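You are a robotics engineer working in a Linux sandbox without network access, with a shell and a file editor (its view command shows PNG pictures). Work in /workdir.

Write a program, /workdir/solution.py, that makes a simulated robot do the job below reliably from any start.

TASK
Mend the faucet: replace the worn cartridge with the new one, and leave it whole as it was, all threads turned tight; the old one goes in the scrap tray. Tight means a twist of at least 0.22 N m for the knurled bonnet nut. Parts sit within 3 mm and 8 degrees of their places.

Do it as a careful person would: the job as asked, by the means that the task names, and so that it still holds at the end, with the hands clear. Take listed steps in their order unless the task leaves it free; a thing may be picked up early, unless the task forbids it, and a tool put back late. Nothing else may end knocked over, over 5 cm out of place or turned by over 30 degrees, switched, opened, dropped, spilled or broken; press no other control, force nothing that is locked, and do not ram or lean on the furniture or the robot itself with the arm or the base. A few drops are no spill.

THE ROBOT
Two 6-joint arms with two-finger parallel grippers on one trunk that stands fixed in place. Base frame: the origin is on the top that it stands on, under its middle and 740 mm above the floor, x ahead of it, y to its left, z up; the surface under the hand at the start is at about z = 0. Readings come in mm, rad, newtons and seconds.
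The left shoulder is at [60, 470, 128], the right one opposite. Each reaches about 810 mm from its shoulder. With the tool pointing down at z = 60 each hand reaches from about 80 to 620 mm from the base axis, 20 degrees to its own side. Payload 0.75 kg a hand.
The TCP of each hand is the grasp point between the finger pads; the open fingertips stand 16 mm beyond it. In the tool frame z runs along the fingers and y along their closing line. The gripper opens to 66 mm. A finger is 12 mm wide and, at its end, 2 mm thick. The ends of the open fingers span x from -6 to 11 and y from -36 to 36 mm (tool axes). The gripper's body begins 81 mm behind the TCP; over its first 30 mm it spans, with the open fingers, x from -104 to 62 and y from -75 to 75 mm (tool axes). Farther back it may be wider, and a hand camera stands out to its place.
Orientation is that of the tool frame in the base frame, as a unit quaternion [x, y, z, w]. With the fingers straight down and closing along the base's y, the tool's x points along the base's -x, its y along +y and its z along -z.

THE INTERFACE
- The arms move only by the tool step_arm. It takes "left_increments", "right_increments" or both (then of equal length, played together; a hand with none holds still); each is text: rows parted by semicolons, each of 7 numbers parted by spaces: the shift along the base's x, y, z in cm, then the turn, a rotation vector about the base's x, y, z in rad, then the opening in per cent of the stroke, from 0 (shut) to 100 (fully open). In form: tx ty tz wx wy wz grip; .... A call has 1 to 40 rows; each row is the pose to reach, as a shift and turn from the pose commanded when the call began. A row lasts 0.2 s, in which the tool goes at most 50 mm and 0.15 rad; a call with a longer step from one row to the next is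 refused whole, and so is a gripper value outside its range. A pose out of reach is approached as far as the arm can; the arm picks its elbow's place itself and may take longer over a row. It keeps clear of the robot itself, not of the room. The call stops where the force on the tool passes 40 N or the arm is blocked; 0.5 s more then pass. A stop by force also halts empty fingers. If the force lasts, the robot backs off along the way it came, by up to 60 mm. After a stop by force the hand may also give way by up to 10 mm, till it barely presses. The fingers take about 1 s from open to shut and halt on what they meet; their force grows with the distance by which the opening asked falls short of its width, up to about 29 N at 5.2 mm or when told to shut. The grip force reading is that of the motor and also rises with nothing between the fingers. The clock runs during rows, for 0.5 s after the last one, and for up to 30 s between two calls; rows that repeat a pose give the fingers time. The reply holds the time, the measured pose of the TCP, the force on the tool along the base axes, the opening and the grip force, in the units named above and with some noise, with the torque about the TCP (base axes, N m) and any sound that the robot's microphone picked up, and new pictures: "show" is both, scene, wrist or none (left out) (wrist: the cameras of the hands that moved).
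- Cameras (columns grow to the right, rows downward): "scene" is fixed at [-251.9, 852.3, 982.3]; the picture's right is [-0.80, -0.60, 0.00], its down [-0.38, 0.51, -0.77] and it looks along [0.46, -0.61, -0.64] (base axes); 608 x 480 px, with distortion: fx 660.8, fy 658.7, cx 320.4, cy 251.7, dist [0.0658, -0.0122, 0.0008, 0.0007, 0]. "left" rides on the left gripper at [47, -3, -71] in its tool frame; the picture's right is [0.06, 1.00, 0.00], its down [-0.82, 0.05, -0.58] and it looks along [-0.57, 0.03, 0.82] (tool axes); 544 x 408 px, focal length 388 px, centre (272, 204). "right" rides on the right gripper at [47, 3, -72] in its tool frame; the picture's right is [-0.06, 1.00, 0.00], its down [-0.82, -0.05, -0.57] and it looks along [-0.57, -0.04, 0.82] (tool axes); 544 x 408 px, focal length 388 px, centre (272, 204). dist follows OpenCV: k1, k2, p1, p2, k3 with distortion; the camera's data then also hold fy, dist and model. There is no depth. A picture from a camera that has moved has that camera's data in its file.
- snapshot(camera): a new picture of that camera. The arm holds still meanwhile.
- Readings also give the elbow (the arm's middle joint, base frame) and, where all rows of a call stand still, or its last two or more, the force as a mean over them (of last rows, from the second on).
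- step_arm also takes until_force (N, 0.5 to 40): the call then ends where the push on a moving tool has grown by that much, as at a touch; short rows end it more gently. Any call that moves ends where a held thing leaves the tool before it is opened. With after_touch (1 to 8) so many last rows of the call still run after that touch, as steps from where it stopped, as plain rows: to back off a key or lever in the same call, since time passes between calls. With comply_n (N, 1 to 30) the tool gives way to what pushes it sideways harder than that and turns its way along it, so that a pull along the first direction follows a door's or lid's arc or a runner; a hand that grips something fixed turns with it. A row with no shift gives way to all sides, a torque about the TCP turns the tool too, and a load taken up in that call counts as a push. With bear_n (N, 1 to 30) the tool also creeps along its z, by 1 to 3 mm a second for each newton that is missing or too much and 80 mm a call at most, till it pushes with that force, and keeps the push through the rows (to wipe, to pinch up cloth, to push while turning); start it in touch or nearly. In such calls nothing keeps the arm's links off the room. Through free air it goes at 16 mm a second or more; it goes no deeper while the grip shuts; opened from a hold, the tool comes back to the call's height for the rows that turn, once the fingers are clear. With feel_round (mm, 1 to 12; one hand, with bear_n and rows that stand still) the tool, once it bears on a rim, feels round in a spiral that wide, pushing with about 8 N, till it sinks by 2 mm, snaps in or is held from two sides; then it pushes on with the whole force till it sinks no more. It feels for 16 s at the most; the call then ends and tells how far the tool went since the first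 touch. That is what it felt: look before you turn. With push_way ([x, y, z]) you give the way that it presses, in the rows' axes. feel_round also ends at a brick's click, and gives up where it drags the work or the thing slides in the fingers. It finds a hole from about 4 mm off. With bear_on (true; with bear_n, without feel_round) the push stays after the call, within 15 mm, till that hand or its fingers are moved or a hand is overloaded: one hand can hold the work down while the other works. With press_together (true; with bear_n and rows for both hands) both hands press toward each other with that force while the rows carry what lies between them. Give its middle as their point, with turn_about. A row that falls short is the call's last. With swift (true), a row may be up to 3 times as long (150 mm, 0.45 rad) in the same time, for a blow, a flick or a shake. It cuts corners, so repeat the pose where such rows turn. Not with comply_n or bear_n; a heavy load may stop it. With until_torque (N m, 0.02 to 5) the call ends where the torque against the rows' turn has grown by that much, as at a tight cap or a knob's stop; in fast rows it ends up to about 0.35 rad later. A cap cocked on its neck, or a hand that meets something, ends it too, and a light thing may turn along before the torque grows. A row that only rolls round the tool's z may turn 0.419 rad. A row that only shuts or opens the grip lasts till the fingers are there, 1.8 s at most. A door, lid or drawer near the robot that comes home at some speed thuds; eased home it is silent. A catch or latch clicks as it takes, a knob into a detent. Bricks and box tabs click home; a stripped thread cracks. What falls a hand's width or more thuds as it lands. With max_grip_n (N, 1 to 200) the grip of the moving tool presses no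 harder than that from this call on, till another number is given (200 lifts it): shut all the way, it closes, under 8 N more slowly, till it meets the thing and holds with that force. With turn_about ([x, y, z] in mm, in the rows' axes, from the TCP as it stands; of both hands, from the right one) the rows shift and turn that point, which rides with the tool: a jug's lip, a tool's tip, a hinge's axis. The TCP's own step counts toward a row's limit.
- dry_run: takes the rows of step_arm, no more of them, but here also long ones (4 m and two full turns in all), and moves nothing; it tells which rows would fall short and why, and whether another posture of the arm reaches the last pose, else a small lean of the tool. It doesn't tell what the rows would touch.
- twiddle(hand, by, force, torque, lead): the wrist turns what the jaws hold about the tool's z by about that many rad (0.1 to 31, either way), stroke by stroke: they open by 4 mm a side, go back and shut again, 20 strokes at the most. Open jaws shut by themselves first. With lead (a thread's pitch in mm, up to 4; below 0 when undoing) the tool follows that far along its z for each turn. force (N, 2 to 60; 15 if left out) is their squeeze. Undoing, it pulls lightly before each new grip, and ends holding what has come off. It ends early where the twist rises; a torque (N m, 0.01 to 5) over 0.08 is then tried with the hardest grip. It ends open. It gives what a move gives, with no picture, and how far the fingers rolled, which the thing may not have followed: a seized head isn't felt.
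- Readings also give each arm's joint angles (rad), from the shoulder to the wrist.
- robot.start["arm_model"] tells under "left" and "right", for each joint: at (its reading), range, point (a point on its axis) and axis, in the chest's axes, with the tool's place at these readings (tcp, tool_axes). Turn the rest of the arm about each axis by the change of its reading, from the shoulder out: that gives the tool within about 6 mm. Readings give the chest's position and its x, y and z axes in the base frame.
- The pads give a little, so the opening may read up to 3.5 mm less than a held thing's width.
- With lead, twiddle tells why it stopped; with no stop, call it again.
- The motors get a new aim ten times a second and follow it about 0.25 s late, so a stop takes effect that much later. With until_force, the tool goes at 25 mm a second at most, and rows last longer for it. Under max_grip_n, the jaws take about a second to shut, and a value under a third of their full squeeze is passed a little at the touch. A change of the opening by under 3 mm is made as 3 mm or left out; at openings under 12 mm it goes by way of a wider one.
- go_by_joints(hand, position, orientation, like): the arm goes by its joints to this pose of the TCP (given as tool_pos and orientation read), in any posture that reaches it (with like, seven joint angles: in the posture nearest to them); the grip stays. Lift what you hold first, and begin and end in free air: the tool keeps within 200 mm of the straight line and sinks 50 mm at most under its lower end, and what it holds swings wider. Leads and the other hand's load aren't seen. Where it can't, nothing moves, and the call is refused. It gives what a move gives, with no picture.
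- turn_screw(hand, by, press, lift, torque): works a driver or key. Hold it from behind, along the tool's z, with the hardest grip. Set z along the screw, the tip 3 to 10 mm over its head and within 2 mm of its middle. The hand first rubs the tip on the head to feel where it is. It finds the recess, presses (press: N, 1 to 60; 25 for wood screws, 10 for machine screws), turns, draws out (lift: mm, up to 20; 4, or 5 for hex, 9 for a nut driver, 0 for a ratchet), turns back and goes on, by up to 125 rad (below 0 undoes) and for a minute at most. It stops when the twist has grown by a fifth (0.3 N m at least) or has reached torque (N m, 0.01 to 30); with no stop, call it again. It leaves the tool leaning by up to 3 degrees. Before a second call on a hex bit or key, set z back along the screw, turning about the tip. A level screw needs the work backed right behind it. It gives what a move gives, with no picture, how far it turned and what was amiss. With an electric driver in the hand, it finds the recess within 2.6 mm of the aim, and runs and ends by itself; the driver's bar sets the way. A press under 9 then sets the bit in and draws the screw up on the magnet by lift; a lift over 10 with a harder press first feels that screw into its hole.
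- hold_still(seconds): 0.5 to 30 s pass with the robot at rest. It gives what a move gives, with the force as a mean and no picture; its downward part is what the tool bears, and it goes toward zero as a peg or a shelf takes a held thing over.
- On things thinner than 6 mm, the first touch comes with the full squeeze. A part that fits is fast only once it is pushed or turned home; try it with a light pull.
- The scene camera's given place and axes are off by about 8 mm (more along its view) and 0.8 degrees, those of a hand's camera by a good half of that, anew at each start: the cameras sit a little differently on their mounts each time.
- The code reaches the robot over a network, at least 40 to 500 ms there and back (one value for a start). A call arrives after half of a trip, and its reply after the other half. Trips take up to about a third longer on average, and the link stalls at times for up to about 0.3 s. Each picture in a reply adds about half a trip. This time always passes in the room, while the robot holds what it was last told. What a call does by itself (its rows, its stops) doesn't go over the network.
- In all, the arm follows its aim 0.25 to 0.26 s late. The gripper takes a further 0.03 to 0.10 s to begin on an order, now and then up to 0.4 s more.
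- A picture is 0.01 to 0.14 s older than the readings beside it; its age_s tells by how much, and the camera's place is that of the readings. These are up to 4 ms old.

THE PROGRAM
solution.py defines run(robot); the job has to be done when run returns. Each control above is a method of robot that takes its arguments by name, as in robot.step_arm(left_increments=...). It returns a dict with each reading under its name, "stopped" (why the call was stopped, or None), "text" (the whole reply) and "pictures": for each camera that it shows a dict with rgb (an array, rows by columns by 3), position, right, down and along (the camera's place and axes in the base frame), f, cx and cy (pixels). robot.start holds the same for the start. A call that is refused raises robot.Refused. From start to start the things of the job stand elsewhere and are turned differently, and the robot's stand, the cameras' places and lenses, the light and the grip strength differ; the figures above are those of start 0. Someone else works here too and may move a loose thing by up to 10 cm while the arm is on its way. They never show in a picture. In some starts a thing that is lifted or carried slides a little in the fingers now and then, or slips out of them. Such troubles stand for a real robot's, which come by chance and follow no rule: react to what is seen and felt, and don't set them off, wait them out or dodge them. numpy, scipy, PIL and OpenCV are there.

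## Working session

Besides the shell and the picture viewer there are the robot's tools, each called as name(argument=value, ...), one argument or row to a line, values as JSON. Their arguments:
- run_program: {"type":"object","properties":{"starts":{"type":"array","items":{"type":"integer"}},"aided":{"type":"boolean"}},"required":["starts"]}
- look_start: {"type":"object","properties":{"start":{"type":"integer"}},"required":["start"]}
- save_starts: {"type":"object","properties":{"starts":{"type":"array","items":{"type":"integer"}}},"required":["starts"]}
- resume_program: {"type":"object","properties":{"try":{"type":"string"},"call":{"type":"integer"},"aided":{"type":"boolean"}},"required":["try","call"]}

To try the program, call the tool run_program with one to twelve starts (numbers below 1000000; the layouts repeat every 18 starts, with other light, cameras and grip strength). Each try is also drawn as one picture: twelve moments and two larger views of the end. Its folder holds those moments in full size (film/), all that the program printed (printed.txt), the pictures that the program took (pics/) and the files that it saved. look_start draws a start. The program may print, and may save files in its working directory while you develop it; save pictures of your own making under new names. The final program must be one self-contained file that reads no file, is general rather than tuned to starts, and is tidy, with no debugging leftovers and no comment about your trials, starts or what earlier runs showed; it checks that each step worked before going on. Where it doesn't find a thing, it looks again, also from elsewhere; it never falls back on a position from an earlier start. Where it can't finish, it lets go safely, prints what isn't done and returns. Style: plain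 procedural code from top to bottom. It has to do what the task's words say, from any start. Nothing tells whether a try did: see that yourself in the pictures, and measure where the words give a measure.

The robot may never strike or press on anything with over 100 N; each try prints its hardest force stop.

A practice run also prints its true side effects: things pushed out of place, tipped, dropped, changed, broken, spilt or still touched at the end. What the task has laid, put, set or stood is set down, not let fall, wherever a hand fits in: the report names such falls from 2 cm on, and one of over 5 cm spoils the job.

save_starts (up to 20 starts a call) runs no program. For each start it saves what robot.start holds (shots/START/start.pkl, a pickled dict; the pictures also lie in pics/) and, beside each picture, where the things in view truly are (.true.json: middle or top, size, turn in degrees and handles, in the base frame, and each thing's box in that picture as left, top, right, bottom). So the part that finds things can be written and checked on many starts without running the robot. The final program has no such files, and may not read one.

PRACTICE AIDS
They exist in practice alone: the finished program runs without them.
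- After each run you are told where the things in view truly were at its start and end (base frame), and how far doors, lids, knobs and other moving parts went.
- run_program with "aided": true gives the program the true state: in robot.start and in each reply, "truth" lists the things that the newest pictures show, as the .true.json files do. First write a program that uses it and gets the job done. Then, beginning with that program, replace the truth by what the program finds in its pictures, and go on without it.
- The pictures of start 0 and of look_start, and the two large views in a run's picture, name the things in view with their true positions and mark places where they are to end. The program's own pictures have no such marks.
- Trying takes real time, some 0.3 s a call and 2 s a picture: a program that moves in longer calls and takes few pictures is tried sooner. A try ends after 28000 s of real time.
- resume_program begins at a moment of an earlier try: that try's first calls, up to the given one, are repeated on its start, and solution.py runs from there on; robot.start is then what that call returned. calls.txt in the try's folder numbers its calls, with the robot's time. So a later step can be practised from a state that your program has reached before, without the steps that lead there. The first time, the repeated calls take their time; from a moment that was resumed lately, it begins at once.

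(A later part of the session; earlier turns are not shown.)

```bash
cd /workdir; cat src/ea_fallen.py
```

```text
# ---------------------------------------------------------------- recognising a part in any posture
# A solid is a closed profile (radius, height) turned about the part's axis; the lever's has its arm added.

PROFILES = {
    LEVER["name"]: [(6.8, 0), (21.4, 0), (21.9, 20.5), (18.5, 26), (0, 26), (0, 14), (6.8, 14)],
    CAP["name"]: [(23.6, 0), (25.6, 0), (25.6, 13), (24.7, 19), (22.6, 23.2), (18, 26.8), (12.6, 27.7),
                  (12.6, 25.7), (17.5, 24.8), (22.7, 19), (23.6, 13)],
    NUT["name"]: [(20, 0), (22.5, 0), (22.5, 16), (12.35, 16), (12.35, 13), (20, 13)],
    WORN["name"]: [(0, 0), (17.5, 0), (17.5, 35.5), (11.5, 35.5), (11.5, 51.5), (5, 51.5), (5, 66), (0, 66)],
}
PROFILES[NEW["name"]] = PROFILES[WORN["name"]]
ARM_CORNERS = np.array([(-7.7, -96.5, 19.2), (7.7, -96.5, 19.2), (11, -19, 16.6), (-11, -19, 16.6)])
ARM_TOP = 25.9


def unit(vectors):
    return vectors / (np.linalg.norm(vectors, axis=-1, keepdims=True) + 1e-9)


def mesh_edges(grid, spacing=3.5):
    """Samples along the edges of a closed grid of corners: point, direction and the normals either side."""
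    ways = [np.roll(grid, -1, axis) - grid for axis in (0, 1)]
    normals = unit(np.cross(ways[1] + np.roll(ways[1], -1, 0), ways[0]))
    samples = []
    for axis, way in enumerate(ways):
        lengths = np.linalg.norm(way, axis=2) / spacing
        passed = np.cumsum(lengths, axis) - lengths + 0.5
        for i, j in np.ndindex(lengths.shape):
            for mark in np.arange(np.ceil(passed[i, j]), passed[i, j] + lengths[i, j]):
                point = grid[i, j] + way[i, j] * (mark - passed[i, j]) / lengths[i, j]
                samples.append((point, unit(way[i, j]), normals[i, j], normals[i - axis, j - 1 + axis]))
    return np.array(samples)


@cache
def solid(name):
    """A part's edge samples, and a table over height and radius of the distance from its surface."""
    profile = np.array(PROFILES[name], float)
    angles = np.arange(48) * np.pi / 24
    edges = mesh_edges(np.array([[(r * np.cos(a), r * np.sin(a), z) for a in angles] for r, z in profile]))
    if name == LEVER["name"]:
        top = ARM_CORNERS * (1, 1, 0) + (0, 0, ARM_TOP)
        rings = [np.tile(ARM_CORNERS.mean(0), (4, 1)), ARM_CORNERS, top, np.tile(top.mean(0), (4, 1))]
        edges = np.vstack([edges, mesh_edges(np.array(rings), 5)])
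    polygon = np.where(profile == 0, (-5, 0), profile).astype(np.float32)
    table = [[-cv2.pointPolygonTest(polygon, (r, z), True) for r in np.arange(0, 45, 0.5)]
             for z in np.arange(-20, 90, 0.5)]
    return edges, np.array(table)


def part_gap(part, points):
    """How far points in a part's frame are from its surface; 15 mm or more counts as far."""
    table = solid(part["name"])[1]
    rows = np.clip(2 * points[..., 2] + 40.5, 0, table.shape[0] - 1).astype(int)
    columns = np.clip(2 * np.hypot(points[..., 0], points[..., 1]) + 0.5, 0, table.shape[1] - 1).astype(int)
    if part is not LEVER:
        return table[rows, columns]
    half, _, bottom = [np.interp(points[..., 1], ARM_CORNERS[1:3, 1], ends) for ends in ARM_CORNERS[1:3].T]
    beside = np.max([np.abs(points[..., 0]) - half, bottom - points[..., 2], points[..., 2] - ARM_TOP,
                     ARM_CORNERS[1, 1] - points[..., 1], points[..., 1]], axis=0)
    return np.minimum(table[rows, columns], beside)


def solid_shape(part):
    """A part's shape for an eye on any side: the sharp edges and the contours that show."""
    def shape(eye):
        points, ways, one, two = solid(part["name"])[0].transpose(1, 0, 2)
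        first, second = [((eye - points) * normals).sum(1) > 0 for normals in (one, two)]
        keep = (first != second) | first & ((one * two).sum(1) < 0.65)
        points, ways = points[keep], ways[keep]
        rays = points[:, None] + unit(eye - points)[:, None] * (np.arange(1.2, 8, 0.4) ** 2)[:, None]
        keep = part_gap(part, rays).min(1) > -0.45
        return np.c_[points, points + ways / 10, np.full(len(points), ANY)][keep], []
    return shape


def middle_of(part):
    return np.array([0, 0, part["height"] / 2])


def lowest(part, place):
    """The height of the lowest point of a part."""
    return carry(place, solid(part["name"])[0][:, 0])[:, 2].min()


def edge_maps(view, spread):
    """For twelve directions, how well the picture has an edge that runs so within spread pixels."""
    shades = np.log(view["rgb"] + 25)
    dx, dy = [cv2.Sobel(shades, cv2.CV_32F, *order) for order in ((1, 0), (0, 1))]
    disc = cv2.getStructuringElement(cv2.MORPH_ELLIPSE, (2 * spread + 1,) * 2)
    maps = []
    for angle in np.arange(12) * np.pi / 12:
        cos, sin = float(np.cos(angle)), float(np.sin(angle))
        across, along = np.abs(dy * cos - dx * sin).max(2), np.abs(dx * cos + dy * sin).max(2)
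        edge = np.maximum(across - 2 * along, 0) / (across + 0.25)
        maps.append(cv2.GaussianBlur(cv2.dilate(edge, disc), (0, 0), 0.5 + spread / 2))
    return np.where(open_area(view) > 0, maps - 0.7 * np.mean(maps, 0), np.nan).astype(np.float32)


def likeness(sights, part, turn, points):
    """How well the pictures' edges suit a part that is turned so, for its middle at each of the points."""
    total, count = 0, 0
    for view, camera, maps in sights:
        from_base, centred = inverse(camera), turn @ pose(-middle_of(part))
        outline = solid_shape(part)(carry(inverse(centred), camera[:3, 3] - points.mean(0)))[0]
        starts, ends = [carry(centred, outline[:, k:k + 3]) for k in (0, 3)]
        ways = project(view, from_base, ends + points.mean(0)) - project(view, from_base, starts + points.mean(0))
        bins = np.round(np.arctan2(ways[:, 1], ways[:, 0]) * 12 / np.pi).astype(int) % 12
        x, y, z = (carry(from_base, points).T.astype(np.float32)[:, :, None]
                   + (from_base[:3, :3] @ starts.T).astype(np.float32)[:, None])
        columns, rows = [np.clip(side / z * view["f"] + float(centre + 0.5), 0, size - 1).astype(np.int32)
                         for side, centre, size in zip((x, y), view["centre"], maps.shape[:0:-1])]
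        values = maps.ravel()[(bins * maps.shape[1] + rows) * maps.shape[2] + columns]
        total, count = total + np.nansum(values, 1), count + np.isfinite(values).sum(1)
    return total / (count + 60)


def sights_of(views, target, play):
    """The views that have a point in their picture, made ready for a search with this much play (mm)."""
    sights = []
    for view in views:
        camera = camera_of(view)
        if (np.abs(project(view, inverse(camera), target) - view["centre"]) < view["centre"] + 50).all():
            spread = round(play * view["f"] / np.linalg.norm(target - camera[:3, 3]))
            if ("edges", spread) not in view:
                view["edges", spread] = edge_maps(view, spread)
            sights.append((view, camera, view["edges", spread]))
    return sights


def lattice(*spans):
    return np.stack(np.meshgrid(*[np.arange(-span, span + 1, 4.0) for span in spans]), -1).reshape(-1, 3)


def best_of(sights, part, turn, points):
    scores = likeness(sights, part, turn, points)
    return scores.max(), pose(points[scores.argmax()]) @ turn @ pose(-middle_of(part))


def best_first(choices):
    return sorted(choices, key=lambda choice: -choice[0])


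def tint(views, part, place):
    """How much warmer than the bench a part's faces look."""
    points, _, one, two = solid(part["name"])[0].transpose(1, 0, 2)
    shades = []
    for view in views:
        in_camera = inverse(camera_of(view)) @ place
        toward = unit(inverse(in_camera)[:3, 3] - points)
        facing = np.minimum((toward * one).sum(1), (toward * two).sum(1)) > 0.4
        pixels = project(view, in_camera, points)[None]
        shades += list(warmth(sample(view["rgb"], pixels))[(sample(open_area(view), pixels) > 0) & facing])
    return np.median(shades or [0]) - state[views[0]["hand"]]["wood"]


def refine(views, part, place):
    """Fit a part's pose to several views; returns how well it suits them, and the pose."""
    def placed(values):
        return place @ pose(middle_of(part) + values[:3], values[3:]) @ pose(-middle_of(part))

    def frames(values):
        return [inverse(camera_of(view)) @ placed(values) for view in views]

    middle, shape = carry(place, middle_of(part)), solid_shape(part)
    for angle in (8, 5, 5, 3):
        turns = [pose(turn=turn_of(place)) @ pose(turn=angle * way) for way in np.vstack([np.eye(4, 3), -np.eye(3)])]
        place = best_first([best_of(sights_of(views, middle, 2), part, turn, middle + lattice(8, 8, 8) / 2)
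                            for turn in turns])[0][1]
        middle = carry(place, middle_of(part))
    values, agreeing = fit([(view, shape) for view in views], frames, np.zeros(6), np.repeat([4.0, 8], 3), (8, 5, 3))
    share = sum(agreeing) / max(sum(in_sight(view, frame, shape) for view, frame in zip(views, frames(values))), 80)
    found = placed(values)
    score = likeness(sights_of(views, middle, 0.7), part, pose(turn=turn_of(found)), carry(found, [middle_of(part)]))[0]
    return score * share * (part["tint"][0] < tint(views, part, found) < part["tint"][1]), found


def resting_turns(part):
    """The ways in which a part can lie on a level top."""
    yaws = range(0, 360, 10)
    flat = [pose(turn=(0, 0, yaw)) @ pose(turn=(0, roll, 0))
            for roll in (0, 180) for yaw in (yaws if part is LEVER else [0])]
    droop = pose(turn=(7 * (part is LEVER), 0, 0))
    return flat + [pose(turn=(0, 0, yaw)) @ droop @ pose(turn=(0, roll, 0))
                   for roll in ((90, -90) if part is LEVER else [90]) for yaw in yaws]


def all_turns(part):
    turns = []
    for tilt in range(0, 181, 18):
        for way in np.linspace(0, 2 * np.pi, int(20 * np.sin(np.radians(tilt))) + 1, endpoint=False):
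            leant = pose(turn=(tilt * np.cos(way), tilt * np.sin(way), 0))
            turns += [leant @ pose(turn=(0, 0, yaw)) for yaw in (range(0, 360, 15) if part is LEVER else [0])]
    return turns


def over_slab(hand, points):
    return slab_gap(hand, points) < 0


def near_wood(views, points):
    """Which points of the bench have bare wood about them."""
    near = np.zeros(len(points), bool)
    for view in views:
        if "wood" not in view:
            wood = (np.abs(warmth(view["rgb"]) - state[view["hand"]]["wood"]) < 0.2) * open_area(view)
            view["wood"] = cv2.blur(wood.astype(np.float32), (90, 90))
        near |= sample(view["wood"], project(view, inverse(camera_of(view)), points)[None])[0] > 0.25
    return near


def rough_places(hand, views, part, around, span):
    """Where on bench or slab the middle of a part may be, the likeliest first."""
    rests = [(turn, lowest(part, turn @ pose(-middle_of(part)))) for turn in resting_turns(part)]
    found = []
    for x, y in product(np.arange(-span, span + 1, 100), repeat=2):
        points = lattice(48, 48, 0) + (around[0] + x, around[1] + y, 0)
        points[:, 2] = SLAB_TOP * over_slab(hand, points)
        points = points[near_wood(views, points) & (points[:, 0] > -60) | (points[:, 2] > 0)
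                        | (np.linalg.norm(points[:, :2] - around[:2], axis=1) < 90)]
        points = points[np.linalg.norm(points[:, None, :2] - taken(part), axis=2).min(1) > 25]
        sights = sights_of(views, points.mean(0), 2) if len(points) else []
        if sights:
            found.append(best_first([best_of(sights, part, turn, points - (0, 0, low)) for turn, low in rests])[0])
    return [carry(place, middle_of(part)) for _, place in best_first(found)]


def credit(hand, part, place):
    """How far a likeness at this pose is to be trusted: not where nothing would bear the part or another
    part stands, and less among the faucet's own edges."""
    middle, low = carry(place, middle_of(part)), lowest(part, place)
    if low > 60:
        return 0.66 * (np.linalg.norm((middle - state[hand]["faucet"][:3, 3])[:2]) < 110)
    borne = -7 < low < 10 and not over_slab(hand, middle) or SLAB_TOP - 7 < middle[2] and low < SLAB_TOP + 8
    return borne and np.linalg.norm(taken(part) - middle[:2], axis=1).min() > 20


def exact_place(views, part, middle):
    """The pose that suits a part best among all with its middle near a point, and how well."""
    sights, points = sights_of(views, middle, 2), lattice(16, 16, 16) + middle
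    if len(sights) < 2 or np.ptp([camera[:3, 3] for _, camera, _ in sights], axis=0).max() < 50:
        return 0, None
    found = best_first([best_of(sights, part, turn, points) for turn in all_turns(part)])
    found = [refine(views, part, place) for _, place in found[:8]]
    return best_first([(score * credit(views[0]["hand"], part, place), place) for score, place in found])[0]


def views_of(hand, point, count, swings, tilt, distance, floor):
    """So many views of a point, from the first of these sides that the arm can get to."""
    views = []
    for swing in swings:
        wishes = point, bearing(hand, point)[0] + swing, tilt, distance, floor
        goal = view_pose(hand, *wishes)
        if len(views) < count and goal[0, 3] < 470 and route_leeway(hand, [raised(goal, 60), goal]) > -0.05:
            views.append(look_at(hand, *wishes))
    return views


def close_views(hand, point):
    """Views of a point from several sides, from high up where tall things may be near."""
    cramped = np.linalg.norm(point[:2] - state[hand]["faucet"][:2, 3]) < 190 or point[0] > 360
    swings = (80, 0, -80, 140, -140, 40, -40, 20, -20)
    return views_of(hand, point, 4, swings, -5, 180, TRAVEL_HEIGHT if cramped else 130)


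def likely_points(hand, part, last):
    """Where to look for a part that was last at a point: straight below it, then farther and farther off."""
    faucet = state[hand]["faucet"]
    if np.linalg.norm(last[:2] - faucet[:2, 3]) < 60 and last[2] > 80:
        yield carry(faucet, (0, 0, max(part["mouth"] + 7, 131)))
    else:
        yield np.r_[last[:2], SLAB_TOP * over_slab(hand, last) + 18]
    views = []
    for radii, span in (((0, 130), 200), ((260,), 300)):
        for radius in radii:
            for angle in np.linspace(0, 2 * np.pi, radius // 25 + 1, endpoint=False):
                point = np.array([last[0] + radius * np.cos(angle), last[1] + radius * np.sin(angle), 0])
                views += views_of(hand, point, 1, (0, 45, -45, 90, -90), -15, 330, TRAVEL_HEIGHT)
        yield from rough_places(hand, views, part, last, span)[:5]


def find_fallen(hand, part):
    """The pose of a part that may lie in any posture, or None."""
    tried, results = [], [(0.09, None)]
    for point in likely_points(hand, part, state["astray"][part["name"]]):
        if all(np.linalg.norm(point - before) > 10 for before in tried):
            tried.append(point)
            results = best_first(results + [exact_place(close_views(hand, point), part, point)])
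            if results[0][0] > 0.12:
                break
    return results[0][1]
```

```bash
cd /workdir; cat src/f_handle.py
```

```text
# ---------------------------------------------------------------- gripping and setting down

def grasp_pose(part, place, yaw, tilt):
    """The tool's pose for holding a part that stands at place; the nut is held on the wrist's axis."""
    middle = PAD * (0, 0, 1) if part is NUT else PAD
    return pointing(carry(place, (0, 0, part["hold"] + tilt / 20)), yaw, tilt) @ pose(-middle)


def approach(hand, part):
    """The hand's yaw and the least tilt with which it can lift a part out of its seat."""
    faucet = state[hand]["faucet"]
    yaws = [bearing(hand, faucet[:2, 3])[0]]
    if part is LEVER:
        yaws = [heading(faucet) + side + swing for swing in (0, 15, -15, 30, -30) for side in (90, -90)]
    lifted = raised(faucet, part["mouth"] + 8)
    choices = [(tilt + rank, yaw, tilt) for rank, yaw in enumerate(yaws) for tilt in range(0, 50, 2)
               if stretch(hand, grasp_pose(part, lifted, yaw, tilt)) <= REACH]
    if not choices:
        raise Trouble(f"the faucet is out of the {hand} hand's reach")
    return min(choices)[1:]


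def hang_over(hand, goal, above, point=(0, 0, 0)):
    """Come to rest straight above a pose."""
    travel(hand, raised(goal, above + 20))
    over = within_reach(hand, raised(goal, above))
    move(hand, over, rest=0)
    settle(hand, over, 1.5, point)


def come_down(hand, goal, within=0.7, point=(0, 0, 0)):
    move(hand, goal, pace=12, rest=0)
    settle(hand, goal, within, point)


def reach_round(hand, part, goal):
    """Lower the open hand round a part, after a last look that it still stands where it was found."""
    hang_over(hand, goal, part["height"] - part["hold"] + 16)
    sought, place = state["stage"], state[hand]["faucet"]
    if part["name"] in state["places"]:
        sought, place = part, state["places"][part["name"]]
    found, agreeing = fit_upright(look(hand), sought, place)
    top = (0, 0, 0.8 * sought["height"])
    if agreeing < 0.45 or np.linalg.norm((carry(found, top) - carry(place, top))[:2]) > 5:
        raise Setback(f"the {sought['name']} has been moved")
    come_down(hand, goal)


def shut_on(hand, part):
    """Shut the fingers on a part; where they meet something wider below it, again a little higher."""
    set_grip(hand, 0)
    if read(hand, "grip_width") > part["width"] + 3:
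        higher = raised(tool_now(hand), 3)
        set_grip(hand, FULL_OPENING)
        lift(hand, 15)
        come_down(hand, higher)
        set_grip(hand, 0)
    if abs(read(hand, "grip_width") - part["width"]) > 3:
        raise Setback(f"the {hand} hand did not get hold of the {part['name']}")


def note_grip(hand, part, place, tilt):
    """Note how a part taken at place lies in the hand; the fingers set it straight between them."""
    grip = inverse(tool_now(hand)) @ place
    middle = carry(grip, (0, 0, part["hold"]))
    askew = np.degrees(np.arctan2(grip[1, 2], -grip[2, 2]))
    grip = pose(middle * (1, 0, 1), (-askew, 0, 0)) @ pose(-middle) @ grip
    state[hand].update(holding=part, shape=part["shape"], width=part["width"], grip=grip, tilt=tilt, strain=np.zeros(6))


def grasp(hand, part, place, yaw, tilt):
    reach_round(hand, part, grasp_pose(part, place, yaw, tilt))
    shut_on(hand, part)
    note_grip(hand, part, place, tilt)


def lift(hand, rise, pace=15):
    move(hand, within_reach(hand, raised(tool_now(hand), rise)), pace)


def ease(hand):
    """Take back what the arm was told to go and could not, till it only just presses or pulls."""
    strain, state[hand]["strain"] = state[hand]["strain"], np.zeros(6)
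    for _ in range(4):
        if -np.sign(strain[2]) * push_force(hand) > 8:
            glide(hand, -strain / 4, rest=1)


def open_hand(hand):
    ease(hand)
    state[hand]["holding"] = None
    set_grip(hand, FULL_OPENING)


def check_grip(hand):
    """Measure how the held part lies in the fingers."""
    arm, view = state[hand], look(hand)
    check_hold(hand)
    part, tool = arm["holding"], tool_of(view)
    pivot = tool @ pose(PAD, (0, arm["tilt"], 0))
    best, most = None, 0
    for slide, swing in sorted(product(range(-12, 13, 3), range(-18, 19, 6)), key=lambda s: np.hypot(s[0], s[1] / 2)):
        for twist in (0, -9, 9) if len(part["yaws"]) > 1 else (0,):
            guess = pivot @ pose((0, 0, slide), (0, swing, twist)) @ inverse(pivot) @ tool @ arm["grip"]
            found, agreeing = fit_part(view, arm["shape"], guess, pivot, (3, 0.7, 3, 1.5, 3, 8), (14, 8, 4, 3, 3))
            slid = inverse(pivot) @ found @ inverse(tool @ arm["grip"]) @ pivot
            agreeing -= 0.007 * np.hypot(np.linalg.norm(slid[:3, 3]), np.linalg.norm(turn_of(slid)) / 1.5)
            if agreeing > most:
                best, most = found, agreeing
        if most > 0.74:
            break
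    if most > 0.53:
        arm["grip"] = inverse(tool) @ best
    return most


def beyond(vector, length):
    """The part of a vector that exceeds a length."""
    return vector * (1 - length / max(np.linalg.norm(vector), length))


def creep(hand, stride, line=None):
    """A short step up or down: with the held part kept on the plumb line through a pose or,
    where the hand is guided by what it touches, giving way sideways and to the part's tilt."""
    tool, force = tool_now(hand), read(hand, "wrist_force")[:2]
    if line is None:
        cocking = read(hand, "wrist_torque")[:2] * (state[hand]["holding"] is not None)
        row = np.r_[0.25 * beyond(force, 5), stride, 2 * beyond(cocking, 0.15), 0]
    else:
        aside = 0.6 * beyond((line - held_pose(hand))[:2, 3], 0.6) + 0.4 * beyond(force, 12)
        row = np.r_[aside, stride, 0.4 * beyond(turn_of(line @ inverse(held_pose(hand))), 0.7)]
    stopped = glide(hand, row, rest=2)["stopped"]
    state[hand]["strain"] = np.zeros(6) if stopped else state[hand]["strain"] + row + np.r_[gap_to(hand, tool)]
    check_hold(hand)
    if stopped:
        raise Setback(f"the {hand} hand was stopped ({stopped})")


def hover(hand, place, gap, above, within):
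    """Bring the held part to gap above a pose; returns the push that is read in free air."""
    grip = state[hand]["grip"]
    goal = raised(place, gap) @ inverse(grip)
    hang_over(hand, goal, above, grip[:3, 3])
    come_down(hand, goal, within, grip[:3, 3])
    state[hand]["strain"] = np.zeros(6)
    return np.clip(push_force(hand), 1, 8)


def set_down(hand, place):
    """Lower the held part till it stands at place, and let go of it."""
    part = state[hand]["holding"]
    travel(hand, raised(place, 60) @ inverse(state[hand]["grip"]))
    check_grip(hand)
    free = hover(hand, place, 9, 12, 2.5)
    for _ in range(14):
        creep(hand, -2.5, place)
        if push_force(hand) > free + 5.5 or underside(hand) < place[2, 3] - 5:
            break
    if underside(hand) > place[2, 3] + 5:
        check_grip(hand)
    if underside(hand) > place[2, 3] + 8:
        points, room = state[hand]["bench"]
        np.minimum(room, np.linalg.norm(points - place[:2, 3], axis=1) - 40, out=room)
        raise Setback(f"something is in the way of the {part['name']}")
    state["places"][part["name"]] = standing(*held_pose(hand)[:2, 3], place[2, 3], heading(held_pose(hand)))
    open_hand(hand)
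    move(hand, tool_now(hand) @ pose((0, 0, -25)), pace=10, rest=0)
    lift(hand, part["height"] - part["hold"] + 20)


def grip_yaw(hand, part, place, yaw):
    """The hand's yaw on a part at place that will be this yaw on the faucet; a round part
    is taken from another side where the fingers would not keep clear of its neighbours."""
    faucet, outward = state[hand]["faucet"], bearing(hand, place[:2, 3])[0]
    matching = yaw + heading(place) - heading(faucet)
    if len(part["yaws"]) > 1:
        return matching
    slab = np.vstack([np.linspace(a, b, 8) for a, b in zip(SLAB, np.roll(SLAB, -1, 0))])
    others = np.vstack([taken(part), carry(faucet, np.c_[0.8 * slab, np.zeros(len(slab))])[:, :2]])
    yaws = [outward + swing for swing in (0, 30, -30, 60, -60, 90)]
    if abs(wrap(matching - outward)) < 45:
        yaws.insert(0, matching)
    ends = [carry(standing(*place[:2, 3], 0, each), [(0, -42, 0), (0, 42, 0)])[:, None, :2] for each in yaws]
    return yaws[np.argmax([min(np.linalg.norm(end - others, axis=2).min(), 38) for end in ends])]


def pick_up(hand, part, yaw, tilt):
    """Take a part from the bench so that it will suit the faucet when the hand is at yaw."""
    place = state["places"][part["name"]]
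    for _ in range(4):
        if part is NEW:
            place = find_key(hand, place)
        found = locate(hand, part, place, grip_yaw(hand, part, place, yaw), tilt)
        if part is NEW:
            found = found @ pose(turn=(0, 0, 90 * round(wrap(heading(place) - heading(found)) / 90)))
        still = np.linalg.norm((found - place)[:2, 3]) < 15 and abs(wrap(heading(found) - heading(place))) < 15
        place = state["places"][part["name"]] = found
        if still:
            break
    turned = grip_yaw(hand, part, place, yaw)
    grasp(hand, part, standing(*place[:3, 3], turned - yaw + heading(state[hand]["faucet"])), turned, tilt)
    lift(hand, 30, pace=8)


# ---------------------------------------------------------------- taking parts off the faucet

def faucet_balls(faucet):
    """Balls that cover the faucet's body, its spout and, if it is on, the lever on its way up."""
    balls = [(0, 0, z, 30) for z in (55, 85, 115, 145)] + [(0, y, 80, 24) for y in (-40, -65, -90, -110)]
    balls = np.array(balls + [(0, y, z, 18) for y in (-40, -65, -90) for z in (156, 185) if state["stage"] is WHOLE])
    return np.c_[carry(faucet, balls[:, :3]), balls[:, 3]]


def clearance(balls, others):
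    """The least gap between two sets of balls, and between the big ones and the low things on the bench."""
    gaps = np.linalg.norm(balls[:, None, :3] - others[:, :3], axis=2) - balls[:, None, 3] - others[:, 3]
    return min(gaps.min(), (balls[:, 2] - balls[:, 3])[balls[:, 3] > 20].min() - 30)


def pressing_pose(helper):
    """A pose with the shut fingertips on the slab, clear of the faucet and the working hand."""
    hand, faucet = other(helper), state[helper]["faucet"]
    working = faucet @ inverse(state[hand]["faucet"]) @ tool_now(hand)
    others = np.vstack([faucet_balls(faucet)]
                       + [hand_balls(raised(working, rise), read(hand, "grip_width")) for rise in (0, 45)])
    outward = bearing(helper, faucet[:2, 3])[0]
    choices = []
    for x, y, swing, tilt, spin in product((-60, 60), (-40, -10, 20), range(-75, 76, 15),
                                           (20, 30, 40, 50), range(-135, 136, 45)):
        tool = pointing(carry(faucet, (x, y, SLAB_TOP)), outward + swing, tilt)
        tool = tool @ pose(turn=(0, 0, spin)) @ pose(-TIPS)
        room = min(clearance(hand_balls(tool @ pose((0, 0, -back)), 0), others) for back in (0, 50, 100))
        if room > 5 and stretch(helper, tool) <= REACH:
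            choices.append((min(room, 22) - tilt / 5 - abs(swing) / 30 - abs(y + 10) / 30, tool))
    for _, tool in sorted(choices, key=lambda choice: -choice[0]):
        if route_leeway(helper, [tool @ pose((0, 0, -100)), tool]) > 0.1:
            return tool
    raise Trouble(f"the {helper} hand finds no room to hold the faucet down")


def hold_down(helper):
    """Press the faucet on the bench."""
    tool = pressing_pose(helper)
    set_grip(helper, 0)
    state[helper]["retreat"] = tool @ pose((0, 0, -100))
    move(helper, state[helper]["retreat"])
    come_down(helper, raised(tool, 10), 3)
    for _ in range(25):
        creep(helper, -4 if push_force(helper) < 17 else -2)
        if push_force(helper) > 23 or np.linalg.norm(read(helper, "wrist_force")) > 32:
            return
        if gap_to(helper, tool)[0][2] > 14:
            break
    raise Setback(f"the {helper} hand missed the faucet's slab")


def stand_back(helper):
    """Take a hand that holds the faucet down out of the way."""
    if "retreat" in state[helper]:
        ease(helper)
        move(helper, state[helper]["retreat"], pace=20)
        del state[helper]["retreat"]
        move(helper, parking_pose(helper))
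        open_hand(helper)
        state[helper]["parked"] = True


def pull(hand, most):
    """Pull the held part up out of its seat, till it is out or the pull is this hard."""
    line, mouth = held_pose(hand), state[hand]["holding"]["mouth"]
    for _ in range(30):
        if underside(hand) > mouth + 2:
            state[hand]["strain"] = np.zeros(6)
            return True
        if push_force(hand) < -most or np.linalg.norm(read(hand, "wrist_force")) > 36:
            break
        creep(hand, 3.5 if push_force(hand) > -25 else 2, None if push_force(hand) < -8 else line)
    ease(hand)
    return False


def draw_out(hand):
    """Draw the held part out of its seat; where it sits tight, the other hand holds the faucet down."""
    if not pull(hand, 14):
        hold_down(other(hand))
        if not pull(hand, 34):
            raise Setback(f"the {state[hand]['holding']['name']} does not come off")
    carry_clear(hand)
    stand_back(other(hand))


def note_off(hand):
    """Note that the part in this hand has left its seat."""
    part = state[hand]["holding"]
    state["places"][part["name"]] = held_pose(hand)
    state["stage"] = EMPTY if part in (WORN, NEW) else OPENED


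def carry_clear(hand):
    """Lift a part that has come off the faucet till it can pass over it."""
    part = state[hand]["holding"]
    note_off(hand)
    lift(hand, part["clear"] - lowest(part, held_pose(hand)) + 5, pace=10)


def take_off(hand, part):
    yaw, tilt = approach(hand, part)
    faucet = locate_faucet(hand, yaw, tilt)
    grasp(hand, part, raised(faucet, part["seat"]), yaw, tilt)
    draw_out(hand)


# ---------------------------------------------------------------- putting parts on the faucet

def feel_in(hand, line, depth, force, offsets=((0, 0, 0),), guided=False):
    """Lower the held part till it is at depth or snaps; where it catches, keep it pressed and
    try the offsets in turn."""
    for x, y, twist in offsets:
        idle = 0
        for _ in range(40):
            if state["snapped"] or underside(hand) < depth:
                return True
            pressing = push_force(hand) > force or np.linalg.norm(read(hand, "wrist_force")) > 35
            idle += pressing
            if idle > (3 if len(offsets) > 1 else 1):
                break
            creep(hand, 0 if pressing else -2.5, None if guided else line @ pose((x, y, 0), (0, 0, twist)))
    return False


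def ring(radius, angles):
    return [(radius * np.cos(angle), radius * np.sin(angle), 0) for angle in np.radians(angles)]


def put_on(hand, part):
    """Fetch a part and start it into its seat, afresh a little to one side where it catches;
    returns the seat's pose."""
    yaw, tilt = approach(hand, part)
    faucet = locate_faucet(hand, yaw, tilt)
    seat = raised(faucet, part["seat"])
    if part is LEVER:
        stem, agreeing = fit_upright(state["view"], dict(NEW, shape=stem_shape), raised(faucet, NEW["seat"]))
        if agreeing > 0.6:
            seat = seat @ pose(turn=(0, 0, np.clip(beyond(wrap(heading(stem) - heading(seat)), STEM_PLAY), -5, 5)))
    pick_up(hand, part, yaw, tilt)
    offsets = [(0, 0, 0)] + [(0, 0, twist) for twist in (4, -4) if part is LEVER] + ring(1.8, range(100, 460, 60))
    gap, above = part["mouth"] + 4 - part["seat"], max(part["clear"] - part["mouth"] - 18, 10)
    for aim in [(0, 0, 0)] + ring(1.5, (0, 180, 120, 300, 240, 60)):
        travel(hand, raised(faucet, part["clear"] + 8) @ inverse(state[hand]["grip"]))
        check_grip(hand)
        state["snapped"] = False
        free = hover(hand, seat @ pose(aim), gap, above, 0.6)
        if feel_in(hand, seat @ pose(aim), faucet[2, 3] + part["entered"], free + 6, offsets):
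            return seat
        if not pull(hand, 14):
            break
        lift(hand, 15, pace=8)
    raise Setback(f"the {part['name']} does not enter its seat")


def seated(hand, part):
    del state["places"][part["name"]]
    state["stage"] = WHOLE if part is LEVER else OPENED
    open_hand(hand)
```

```bash
cd /workdir; cat src/a_base.py
```

```text
"""Replace the worn cartridge of a single-lever faucet.

Both hands first calibrate themselves on the faucet with their own cameras. The nearer hand
takes off lever, dome cap and bonnet nut and stands them on the bench. The right hand sets the
worn cartridge in the scrap tray and the left hand fits the new one. The nearer hand then
screws the nut tight and presses cap and lever home. A part that slips out of the fingers is
looked for, picked up and stood on the bench, and its step is done afresh.

Lengths are in mm, angles in degrees (joints in rad), poses are 4 x 4 matrices. A part's frame
has its origin in the middle of its underside, z up, and -y toward spout, key or lever arm.
"""
from contextlib import suppress
from functools import cache
from itertools import product

import cv2
import numpy as np
from scipy.ndimage import gaussian_filter1d
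from scipy.optimize import least_squares
from scipy.spatial.transform import Rotation

HANDS = ("left", "right")
SIDE = {"left": 1, "right": -1}
FULL_OPENING = 66.0
FINGERTIP = 16.0        # the fingertips lie this far beyond the TCP
WRIST = 200.0           # the wrist lies this far behind it
REACH = 586.0           # how far the wrist may be from the shoulder with the elbow still bent
POLE = 25.0             # the radius of the pole that stands at the origin
PAD, TIPS = np.array([(2, 0, 8), (2, 0, FINGERTIP)])        # the middle of the pads and of the tips, in the tool

# The arm's errors: six joint offsets and the wrist's sag (degrees), a height offset (mm),
# then the shift (mm) and turn (degrees) of the camera on its mount.
ERROR_SPREAD = np.array([0.7, 0.7, 1.5, 3, 3, 3, 0.5, 4, 5, 5, 6, 0.5, 0.5, 0.5])

state = {}


class Trouble(Exception):
    """A step that cannot be done."""


class Setback(Trouble):
    """A step that went amiss and is worth another try."""


# ---------------------------------------------------------------- poses

def pose(position=(0, 0, 0), turn=(0, 0, 0)):
    """A pose from a position and a rotation vector."""
    result = np.eye(4)
    result[:3, :3] = cv2.Rodrigues(np.radians(np.array(turn, float)))[0]
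    result[:3, 3] = position
    return result


def inverse(frame):
    return np.linalg.inv(frame)


def carry(frame, points):
    return np.asarray(points, float) @ frame[:3, :3].T + frame[:3, 3]


def turn_of(frame):
    return Rotation.from_matrix(frame[:3, :3]).as_rotvec(degrees=True)


def wrap(angle):
    return (angle + 180) % 360 - 180


def heading(frame):
    """How far a frame's y axis is turned from the base's y, seen from above."""
    return np.degrees(np.arctan2(-frame[0, 1], frame[1, 1]))


def slant(frame):
    """The angle between a frame's z axis and the plumb line."""
    return np.degrees(np.arccos(min(1.0, abs(frame[2, 2]))))


def lean_of(tool):
    """The level rotation vector that takes a tool from straight down to where it points."""
    axis = np.cross((0, 0, -1), tool[:3, 2])
    return axis * np.degrees(np.arccos(np.clip(-tool[2, 2], -1, 1))) / max(np.linalg.norm(axis), 1e-9)


def box_gap(points, low, high):
    """How far points are outside a box."""
    excess = np.maximum(np.array(low) - points, points - np.array(high))
    return np.linalg.norm(np.maximum(excess, 0), axis=-1) + np.minimum(excess.max(-1), 0)


def standing(x, y, z=0.0, yaw=0.0):
    return pose((x, y, z), (0, 0, yaw))


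def raised(frame, height):
    return pose((0, 0, height)) @ frame


def pointing(position, yaw, tilt=0.0):
    """A tool pose with level closing line, the fingers tilted from straight down toward yaw."""
    return pose(position, (0, 0, yaw)) @ pose(turn=(0, 180 - tilt, 0))


# ---------------------------------------------------------------- the arms

def other(hand):
    return HANDS[hand == "left"]


def note(reply):
    state["reading"] = reply
    snap, pop = [reply["text"].rfind(sound) for sound in ("snap", "pop")]
    if snap != pop:
        state["snapped"] = snap > pop
    return reply


def read(hand, name):
    return np.array(state["reading"][f"{hand}_{name}"], float)


def push_force(hand):
    return read(hand, "wrist_force")[2]


def read_joints(hand):
    return read(hand, "joint angles")[state[hand]["moving"]]


def read_tool(hand):
    tool = pose(read(hand, "tool_pos"))
    tool[:3, :3] = Rotation.from_quat(read(hand, "orientation")).as_matrix()
    return tool


def set_up(robot):
    state.clear()
    state.update(robot=robot, reading=robot.start, snapped=False)
    chest = np.array(robot.start["chest position"], float)
    for hand in HANDS:
        model = robot.start["arm_model"][hand]
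        lengths = np.linalg.norm(model["axis"], axis=1)
        moving = lengths > 0.5
        tool = pose(chest + model["tcp"])
        tool[:3, :3] = Rotation.from_matrix(np.transpose(model["tool_axes"])).as_matrix()
        state[hand] = {
            "moving": moving,
            "at": np.array(model["at"])[moving],
            "range": np.array(model["range"])[moving],
            "points": np.array(model["point"])[moving] + chest,
            "axes": np.array(model["axis"])[moving] / lengths[moving, None],
            "tool": tool,
            "errors": np.zeros(len(ERROR_SPREAD)),
            "opening": FULL_OPENING,
            "holding": None,
            "strain": np.zeros(6),
            "parked": False,
            "missed": [],
        }
        state[hand]["mount"] = inverse(read_tool(hand)) @ given_camera(robot.start["pictures"][hand])


def forward(hand, joints):
    """The tool's pose at these joint angles, and a point and direction of each joint's axis."""
    arm = state[hand]
    rotation, shift = np.eye(3), np.zeros(3)
    points, axes = np.empty((6, 3)), np.empty((6, 3))
    for k, angle in enumerate(joints - arm["at"]):
        points[k] = rotation @ arm["points"][k] + shift
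        axes[k] = rotation @ arm["axes"][k]
        rotation = rotation @ cv2.Rodrigues(arm["axes"][k] * angle)[0]
        shift = points[k] - rotation @ arm["points"][k]
    moved = np.eye(4)
    moved[:3, :3], moved[:3, 3] = rotation, shift
    return moved @ arm["tool"], points, axes


def joint_offsets(tool, axes, errors):
    """True joint angles less those read; the wrist also gives way to the hand's weight."""
    offsets = errors[:6].copy()
    offsets[3:5] += errors[6] * (axes[3:5] @ (-tool[1, 2], tool[0, 2], 0))
    return np.radians(offsets)


def corrected(hand, tool, joints, errors):
    """Where a tool truly is that is read at this pose."""
    nominal, _, axes = forward(hand, joints)
    true = forward(hand, joints + joint_offsets(nominal, axes, errors))[0]
    return raised(true @ inverse(nominal) @ tool, errors[7])


def tool_now(hand):
    return corrected(hand, read_tool(hand), read_joints(hand), state[hand]["errors"])


def held_pose(hand):
    return tool_now(hand) @ state[hand]["grip"]


def underside(hand):
    return held_pose(hand)[2, 3]


def solve_joints(hand, goal, joints):
    """The joint readings near the given ones that bring the true tool to goal, and the miss."""
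    errors = state[hand]["errors"]
    goal = raised(goal, -errors[7])
    for _ in range(25):
        nominal, _, axes = forward(hand, joints)
        tool, points, axes = forward(hand, joints + joint_offsets(nominal, axes, errors))
        turn = cv2.Rodrigues(goal[:3, :3] @ tool[:3, :3].T)[0].ravel()
        miss = np.r_[goal[:3, 3] - tool[:3, 3], 200 * turn]
        if np.abs(miss).max() < 0.02:
            break
        jacobian = np.vstack([np.cross(axes, tool[:3, 3] - points).T, 200 * axes.T])
        step = np.linalg.solve(jacobian.T @ jacobian + 9 * np.eye(6), jacobian.T @ miss)
        joints = joints + step * min(1.0, 0.3 / np.abs(step).max())
        joints[2] = max(joints[2], 0.25)
    return joints, np.linalg.norm(miss)


def hand_balls(tool, opening):
    """Balls (middle and radius) that cover a hand."""
    y = opening / 2
    half = [(2, y, 8, 8), (0, y + 6, -12, 16), (-2, y + 8, -38, 25), (-2, y + 8, -62, 26),
            (-6, 20, -88, 34), (-6, 55, -88, 34)]
    body = [(48, 0, -80, 24), (-93, 0, -115, 46), (-55, 0, -110, 30), (-10, 0, -130, 42),
            (-10, 0, -170, 42), (0, 0, -205, 36)]
    balls = np.array(half + [(x, -y, z, radius) for x, y, z, radius in half] + body)
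    return np.c_[carry(tool, balls[:, :3]), balls[:, 3]]


def pole_gap(hand, tool):
    """How far a hand is from the pole and from the space behind it that its arm cannot enter."""
    balls = hand_balls(tool, FULL_OPENING)
    beyond = np.maximum(balls[:, :2] * (1, SIDE[hand]), 0)
    return (np.linalg.norm(beyond, axis=1) - balls[:, 3]).min() - POLE


def leeway(hand, joints):
    """How far (rad) a posture is from the joints' ends, a stretched elbow and a straight wrist."""
    low, high = state[hand]["range"].T
    return min((joints - low).min(), (high - joints).min(), joints[2] - 0.38, joints[4] - 0.2)


def plan_line(hand, joints, start, goal, pace=35.0):
    """Postures along the straight line from start to goal, and the least leeway on it."""
    leans = [lean_of(frame) for frame in (start, goal)]
    yaws = [heading(pose(turn=-lean) @ frame) for lean, frame in zip(leans, (start, goal))]
    lean = leans[1] - leans[0]
    way = goal[:3, 3] - start[:3, 3]
    shortest = wrap(yaws[1] - yaws[0])
    plans = []
    for swing in (shortest, shortest - np.copysign(360, shortest)):
        count = int(max(np.linalg.norm(way) / pace, np.hypot(swing, np.linalg.norm(lean)) / 7)) + 1
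        postures, least = [joints], np.inf
        for part in np.arange(1, count + 1) / count:
            point = pose(start[:3, 3] + way * part, leans[0] + lean * part)
            point = point @ pointing((0, 0, 0), yaws[0] + swing * part)
            posture, miss = solve_joints(hand, point, postures[-1])
            postures.append(posture)
            least = min(least, leeway(hand, posture) - miss / 10, pole_gap(hand, point) / 50)
        plans.append((postures[1:], least))
        low, high = state[hand]["range"][5]
        if low < postures[-1][5] < high:
            return plans[-1]
    return max(plans, key=lambda plan: plan[1])


def route_leeway(hand, goals):
    """The least leeway on the way from where the hand is through these poses."""
    joints, start, least = read_joints(hand), tool_now(hand), np.inf
    for goal in goals:
        postures, room = plan_line(hand, joints, start, goal, pace=80)
        joints, start, least = postures[-1], goal, min(least, room)
        if least < -0.3:
            break
    return least


def step(hand, rows, **options):
    """Play rows of shift (mm) and turn (degrees) with the hand's present opening."""
    grip = 100 * state[hand]["opening"] / FULL_OPENING
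    lines = [np.r_[np.array(row[:3]) / 10, np.radians(row[3:]), grip] for row in rows]
    text = "; ".join(" ".join(f"{value:.4f}" for value in line) for line in lines)
    state[hand]["parked"] = False
    return note(state["robot"].step_arm(**{f"{hand}_increments": text}, **options))


def glide(hand, row, rest=0):
    """Shift and turn by one row's worth, in as many rows as that takes."""
    count = int(max(np.linalg.norm(row[:3]) / 20, np.linalg.norm(row[3:]) / 5)) + 1
    return step(hand, [row * min((k + 1) / count, 1) for k in range(count + rest)])


def has_lost(hand):
    return state[hand]["holding"] is not None and read(hand, "grip_width") < 0.72 * state[hand]["width"]


def check_hold(hand):
    if has_lost(hand):
        raise Setback(f"the {state[hand]['holding']['name']} slipped out of the {hand} hand")


def move(hand, goal, pace=35.0, rest=1):
    """Move the true tool straight to goal, at most pace mm a row and gently with a part in hand."""
    start = tool_now(hand)
    pace = min(pace, 14) if state[hand]["holding"] else pace
    first = solve_joints(hand, start, read_joints(hand))[0]
    postures = [first] + plan_line(hand, first, start, goal, pace)[0]
    frames = [forward(hand, first)[0]]
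    for before, after in zip(postures, postures[1:]):
        end = forward(hand, after)[0]
        count = int(max(np.linalg.norm((end - frames[-1])[:3, 3]) / 44, np.abs(after - before).max() / 0.2,
                        np.linalg.norm(turn_of(end @ inverse(frames[-1]))) / 7.5)) + 1
        frames += [forward(hand, before + (after - before) * (k + 1) / count)[0] for k in range(count)]
    for begin in range(0, len(frames) - 1, 22):
        origin = frames[begin]
        rows = [np.r_[frame[:3, 3] - origin[:3, 3], turn_of(frame @ inverse(origin))]
                for frame in frames[begin + 1:begin + 23]]
        if begin + 23 >= len(frames):
            rows += rows[-1:] * rest
        stopped = step(hand, rows)["stopped"]
        check_hold(hand)
        if stopped:
            raise Setback(f"the {hand} hand was stopped on its way ({stopped})")


def roll(hand, angle, rise=0.0, pace=8.0, **options):
    """Turn the last joint alone, anticlockwise seen from above, and lift the hand meanwhile."""
    count = int(abs(angle) / pace) + 1
    whole = np.r_[0, 0, rise, -read_tool(hand)[:3, 2] * angle]
    return step(hand, [whole * (k + 1) / count for k in range(count)], **options)


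def gap_to(hand, goal):
    """The shift and the turn from the true tool to goal."""
    tool = tool_now(hand)
    return goal[:3, 3] - tool[:3, 3], turn_of(goal @ inverse(tool))


def nudge(hand, goal, point=(0, 0, 0), gain=0.8):
    """Swing the wrist, which hardly sticks, so that a point in the hand comes over its place."""
    tool = tool_now(hand)
    wrist, here = carry(tool, (0, 0, -WRIST)), carry(tool, point)
    miss = (carry(goal, point) - here) * (gain, gain, 0)
    swing = np.degrees(np.cross((0, 0, 1), miss) / min((here - wrist)[2], -170))
    turn = swing + tool[:3, 2] * ((gain * gap_to(hand, goal)[1] - swing) @ tool[:3, 2])
    glide(hand, np.r_[np.cross(np.radians(turn), tool[:3, 3] - wrist), turn])


def settle(hand, goal, within=0.7, point=(0, 0, 0), tries=10):
    """Work off what the joints' friction leaves of the way to goal; returns the sideways miss."""
    for attempt in range(tries + 1):
        shift, turn = gap_to(hand, goal)
        shift[2] *= push_force(hand) < 9
        miss = np.linalg.norm((carry(goal, point) - carry(tool_now(hand), point))[:2])
        at_wrist = shift + np.cross(np.radians(turn), goal[:3, 2] * -WRIST)
        rough = np.linalg.norm(at_wrist[:2]) > 4 or abs(shift[2]) > 2
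        if attempt == tries or miss < within and not rough and abs(turn[2]) < 1.5:
            return miss
        if rough and attempt < tries - 3:
            glide(hand, np.r_[shift, turn] * 0.8)
        else:
            nudge(hand, goal, point)


def set_grip(hand, opening):
    """Open or shut the fingers and wait till they have come to rest."""
    state[hand]["opening"] = opening
    for rows in (3, 2, 2, 2):
        before = read(hand, "grip_width")
        step(hand, [np.zeros(6)] * rows)
        width = read(hand, "grip_width")
        if abs(width - opening) < 1 or abs(width - before) < 0.4:
            break


def shoulder(hand):
    return state[hand]["points"][1]


def bearing(hand, point):
    """The direction and distance from a hand's shoulder to a point, seen from above."""
    x, y = np.array(point[:2]) - shoulder(hand)[:2]
    return np.degrees(np.arctan2(y, x)), np.hypot(x, y)


def stretch(hand, tool):
    return np.linalg.norm(carry(tool, (0, 0, -WRIST)) - shoulder(hand))


def within_reach(hand, tool, reach=REACH):
    """The pose with the fingers leant outward as far as the arm needs to get there."""
    outward = np.radians(bearing(hand, tool[:2, 3])[0])
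    for lean in range(60):
        leant = pose(tool[:3, 3], (lean * np.sin(outward), -lean * np.cos(outward), 0)) @ pose(-tool[:3, 3]) @ tool
        if stretch(hand, leant) <= reach:
            break
    return leant
```

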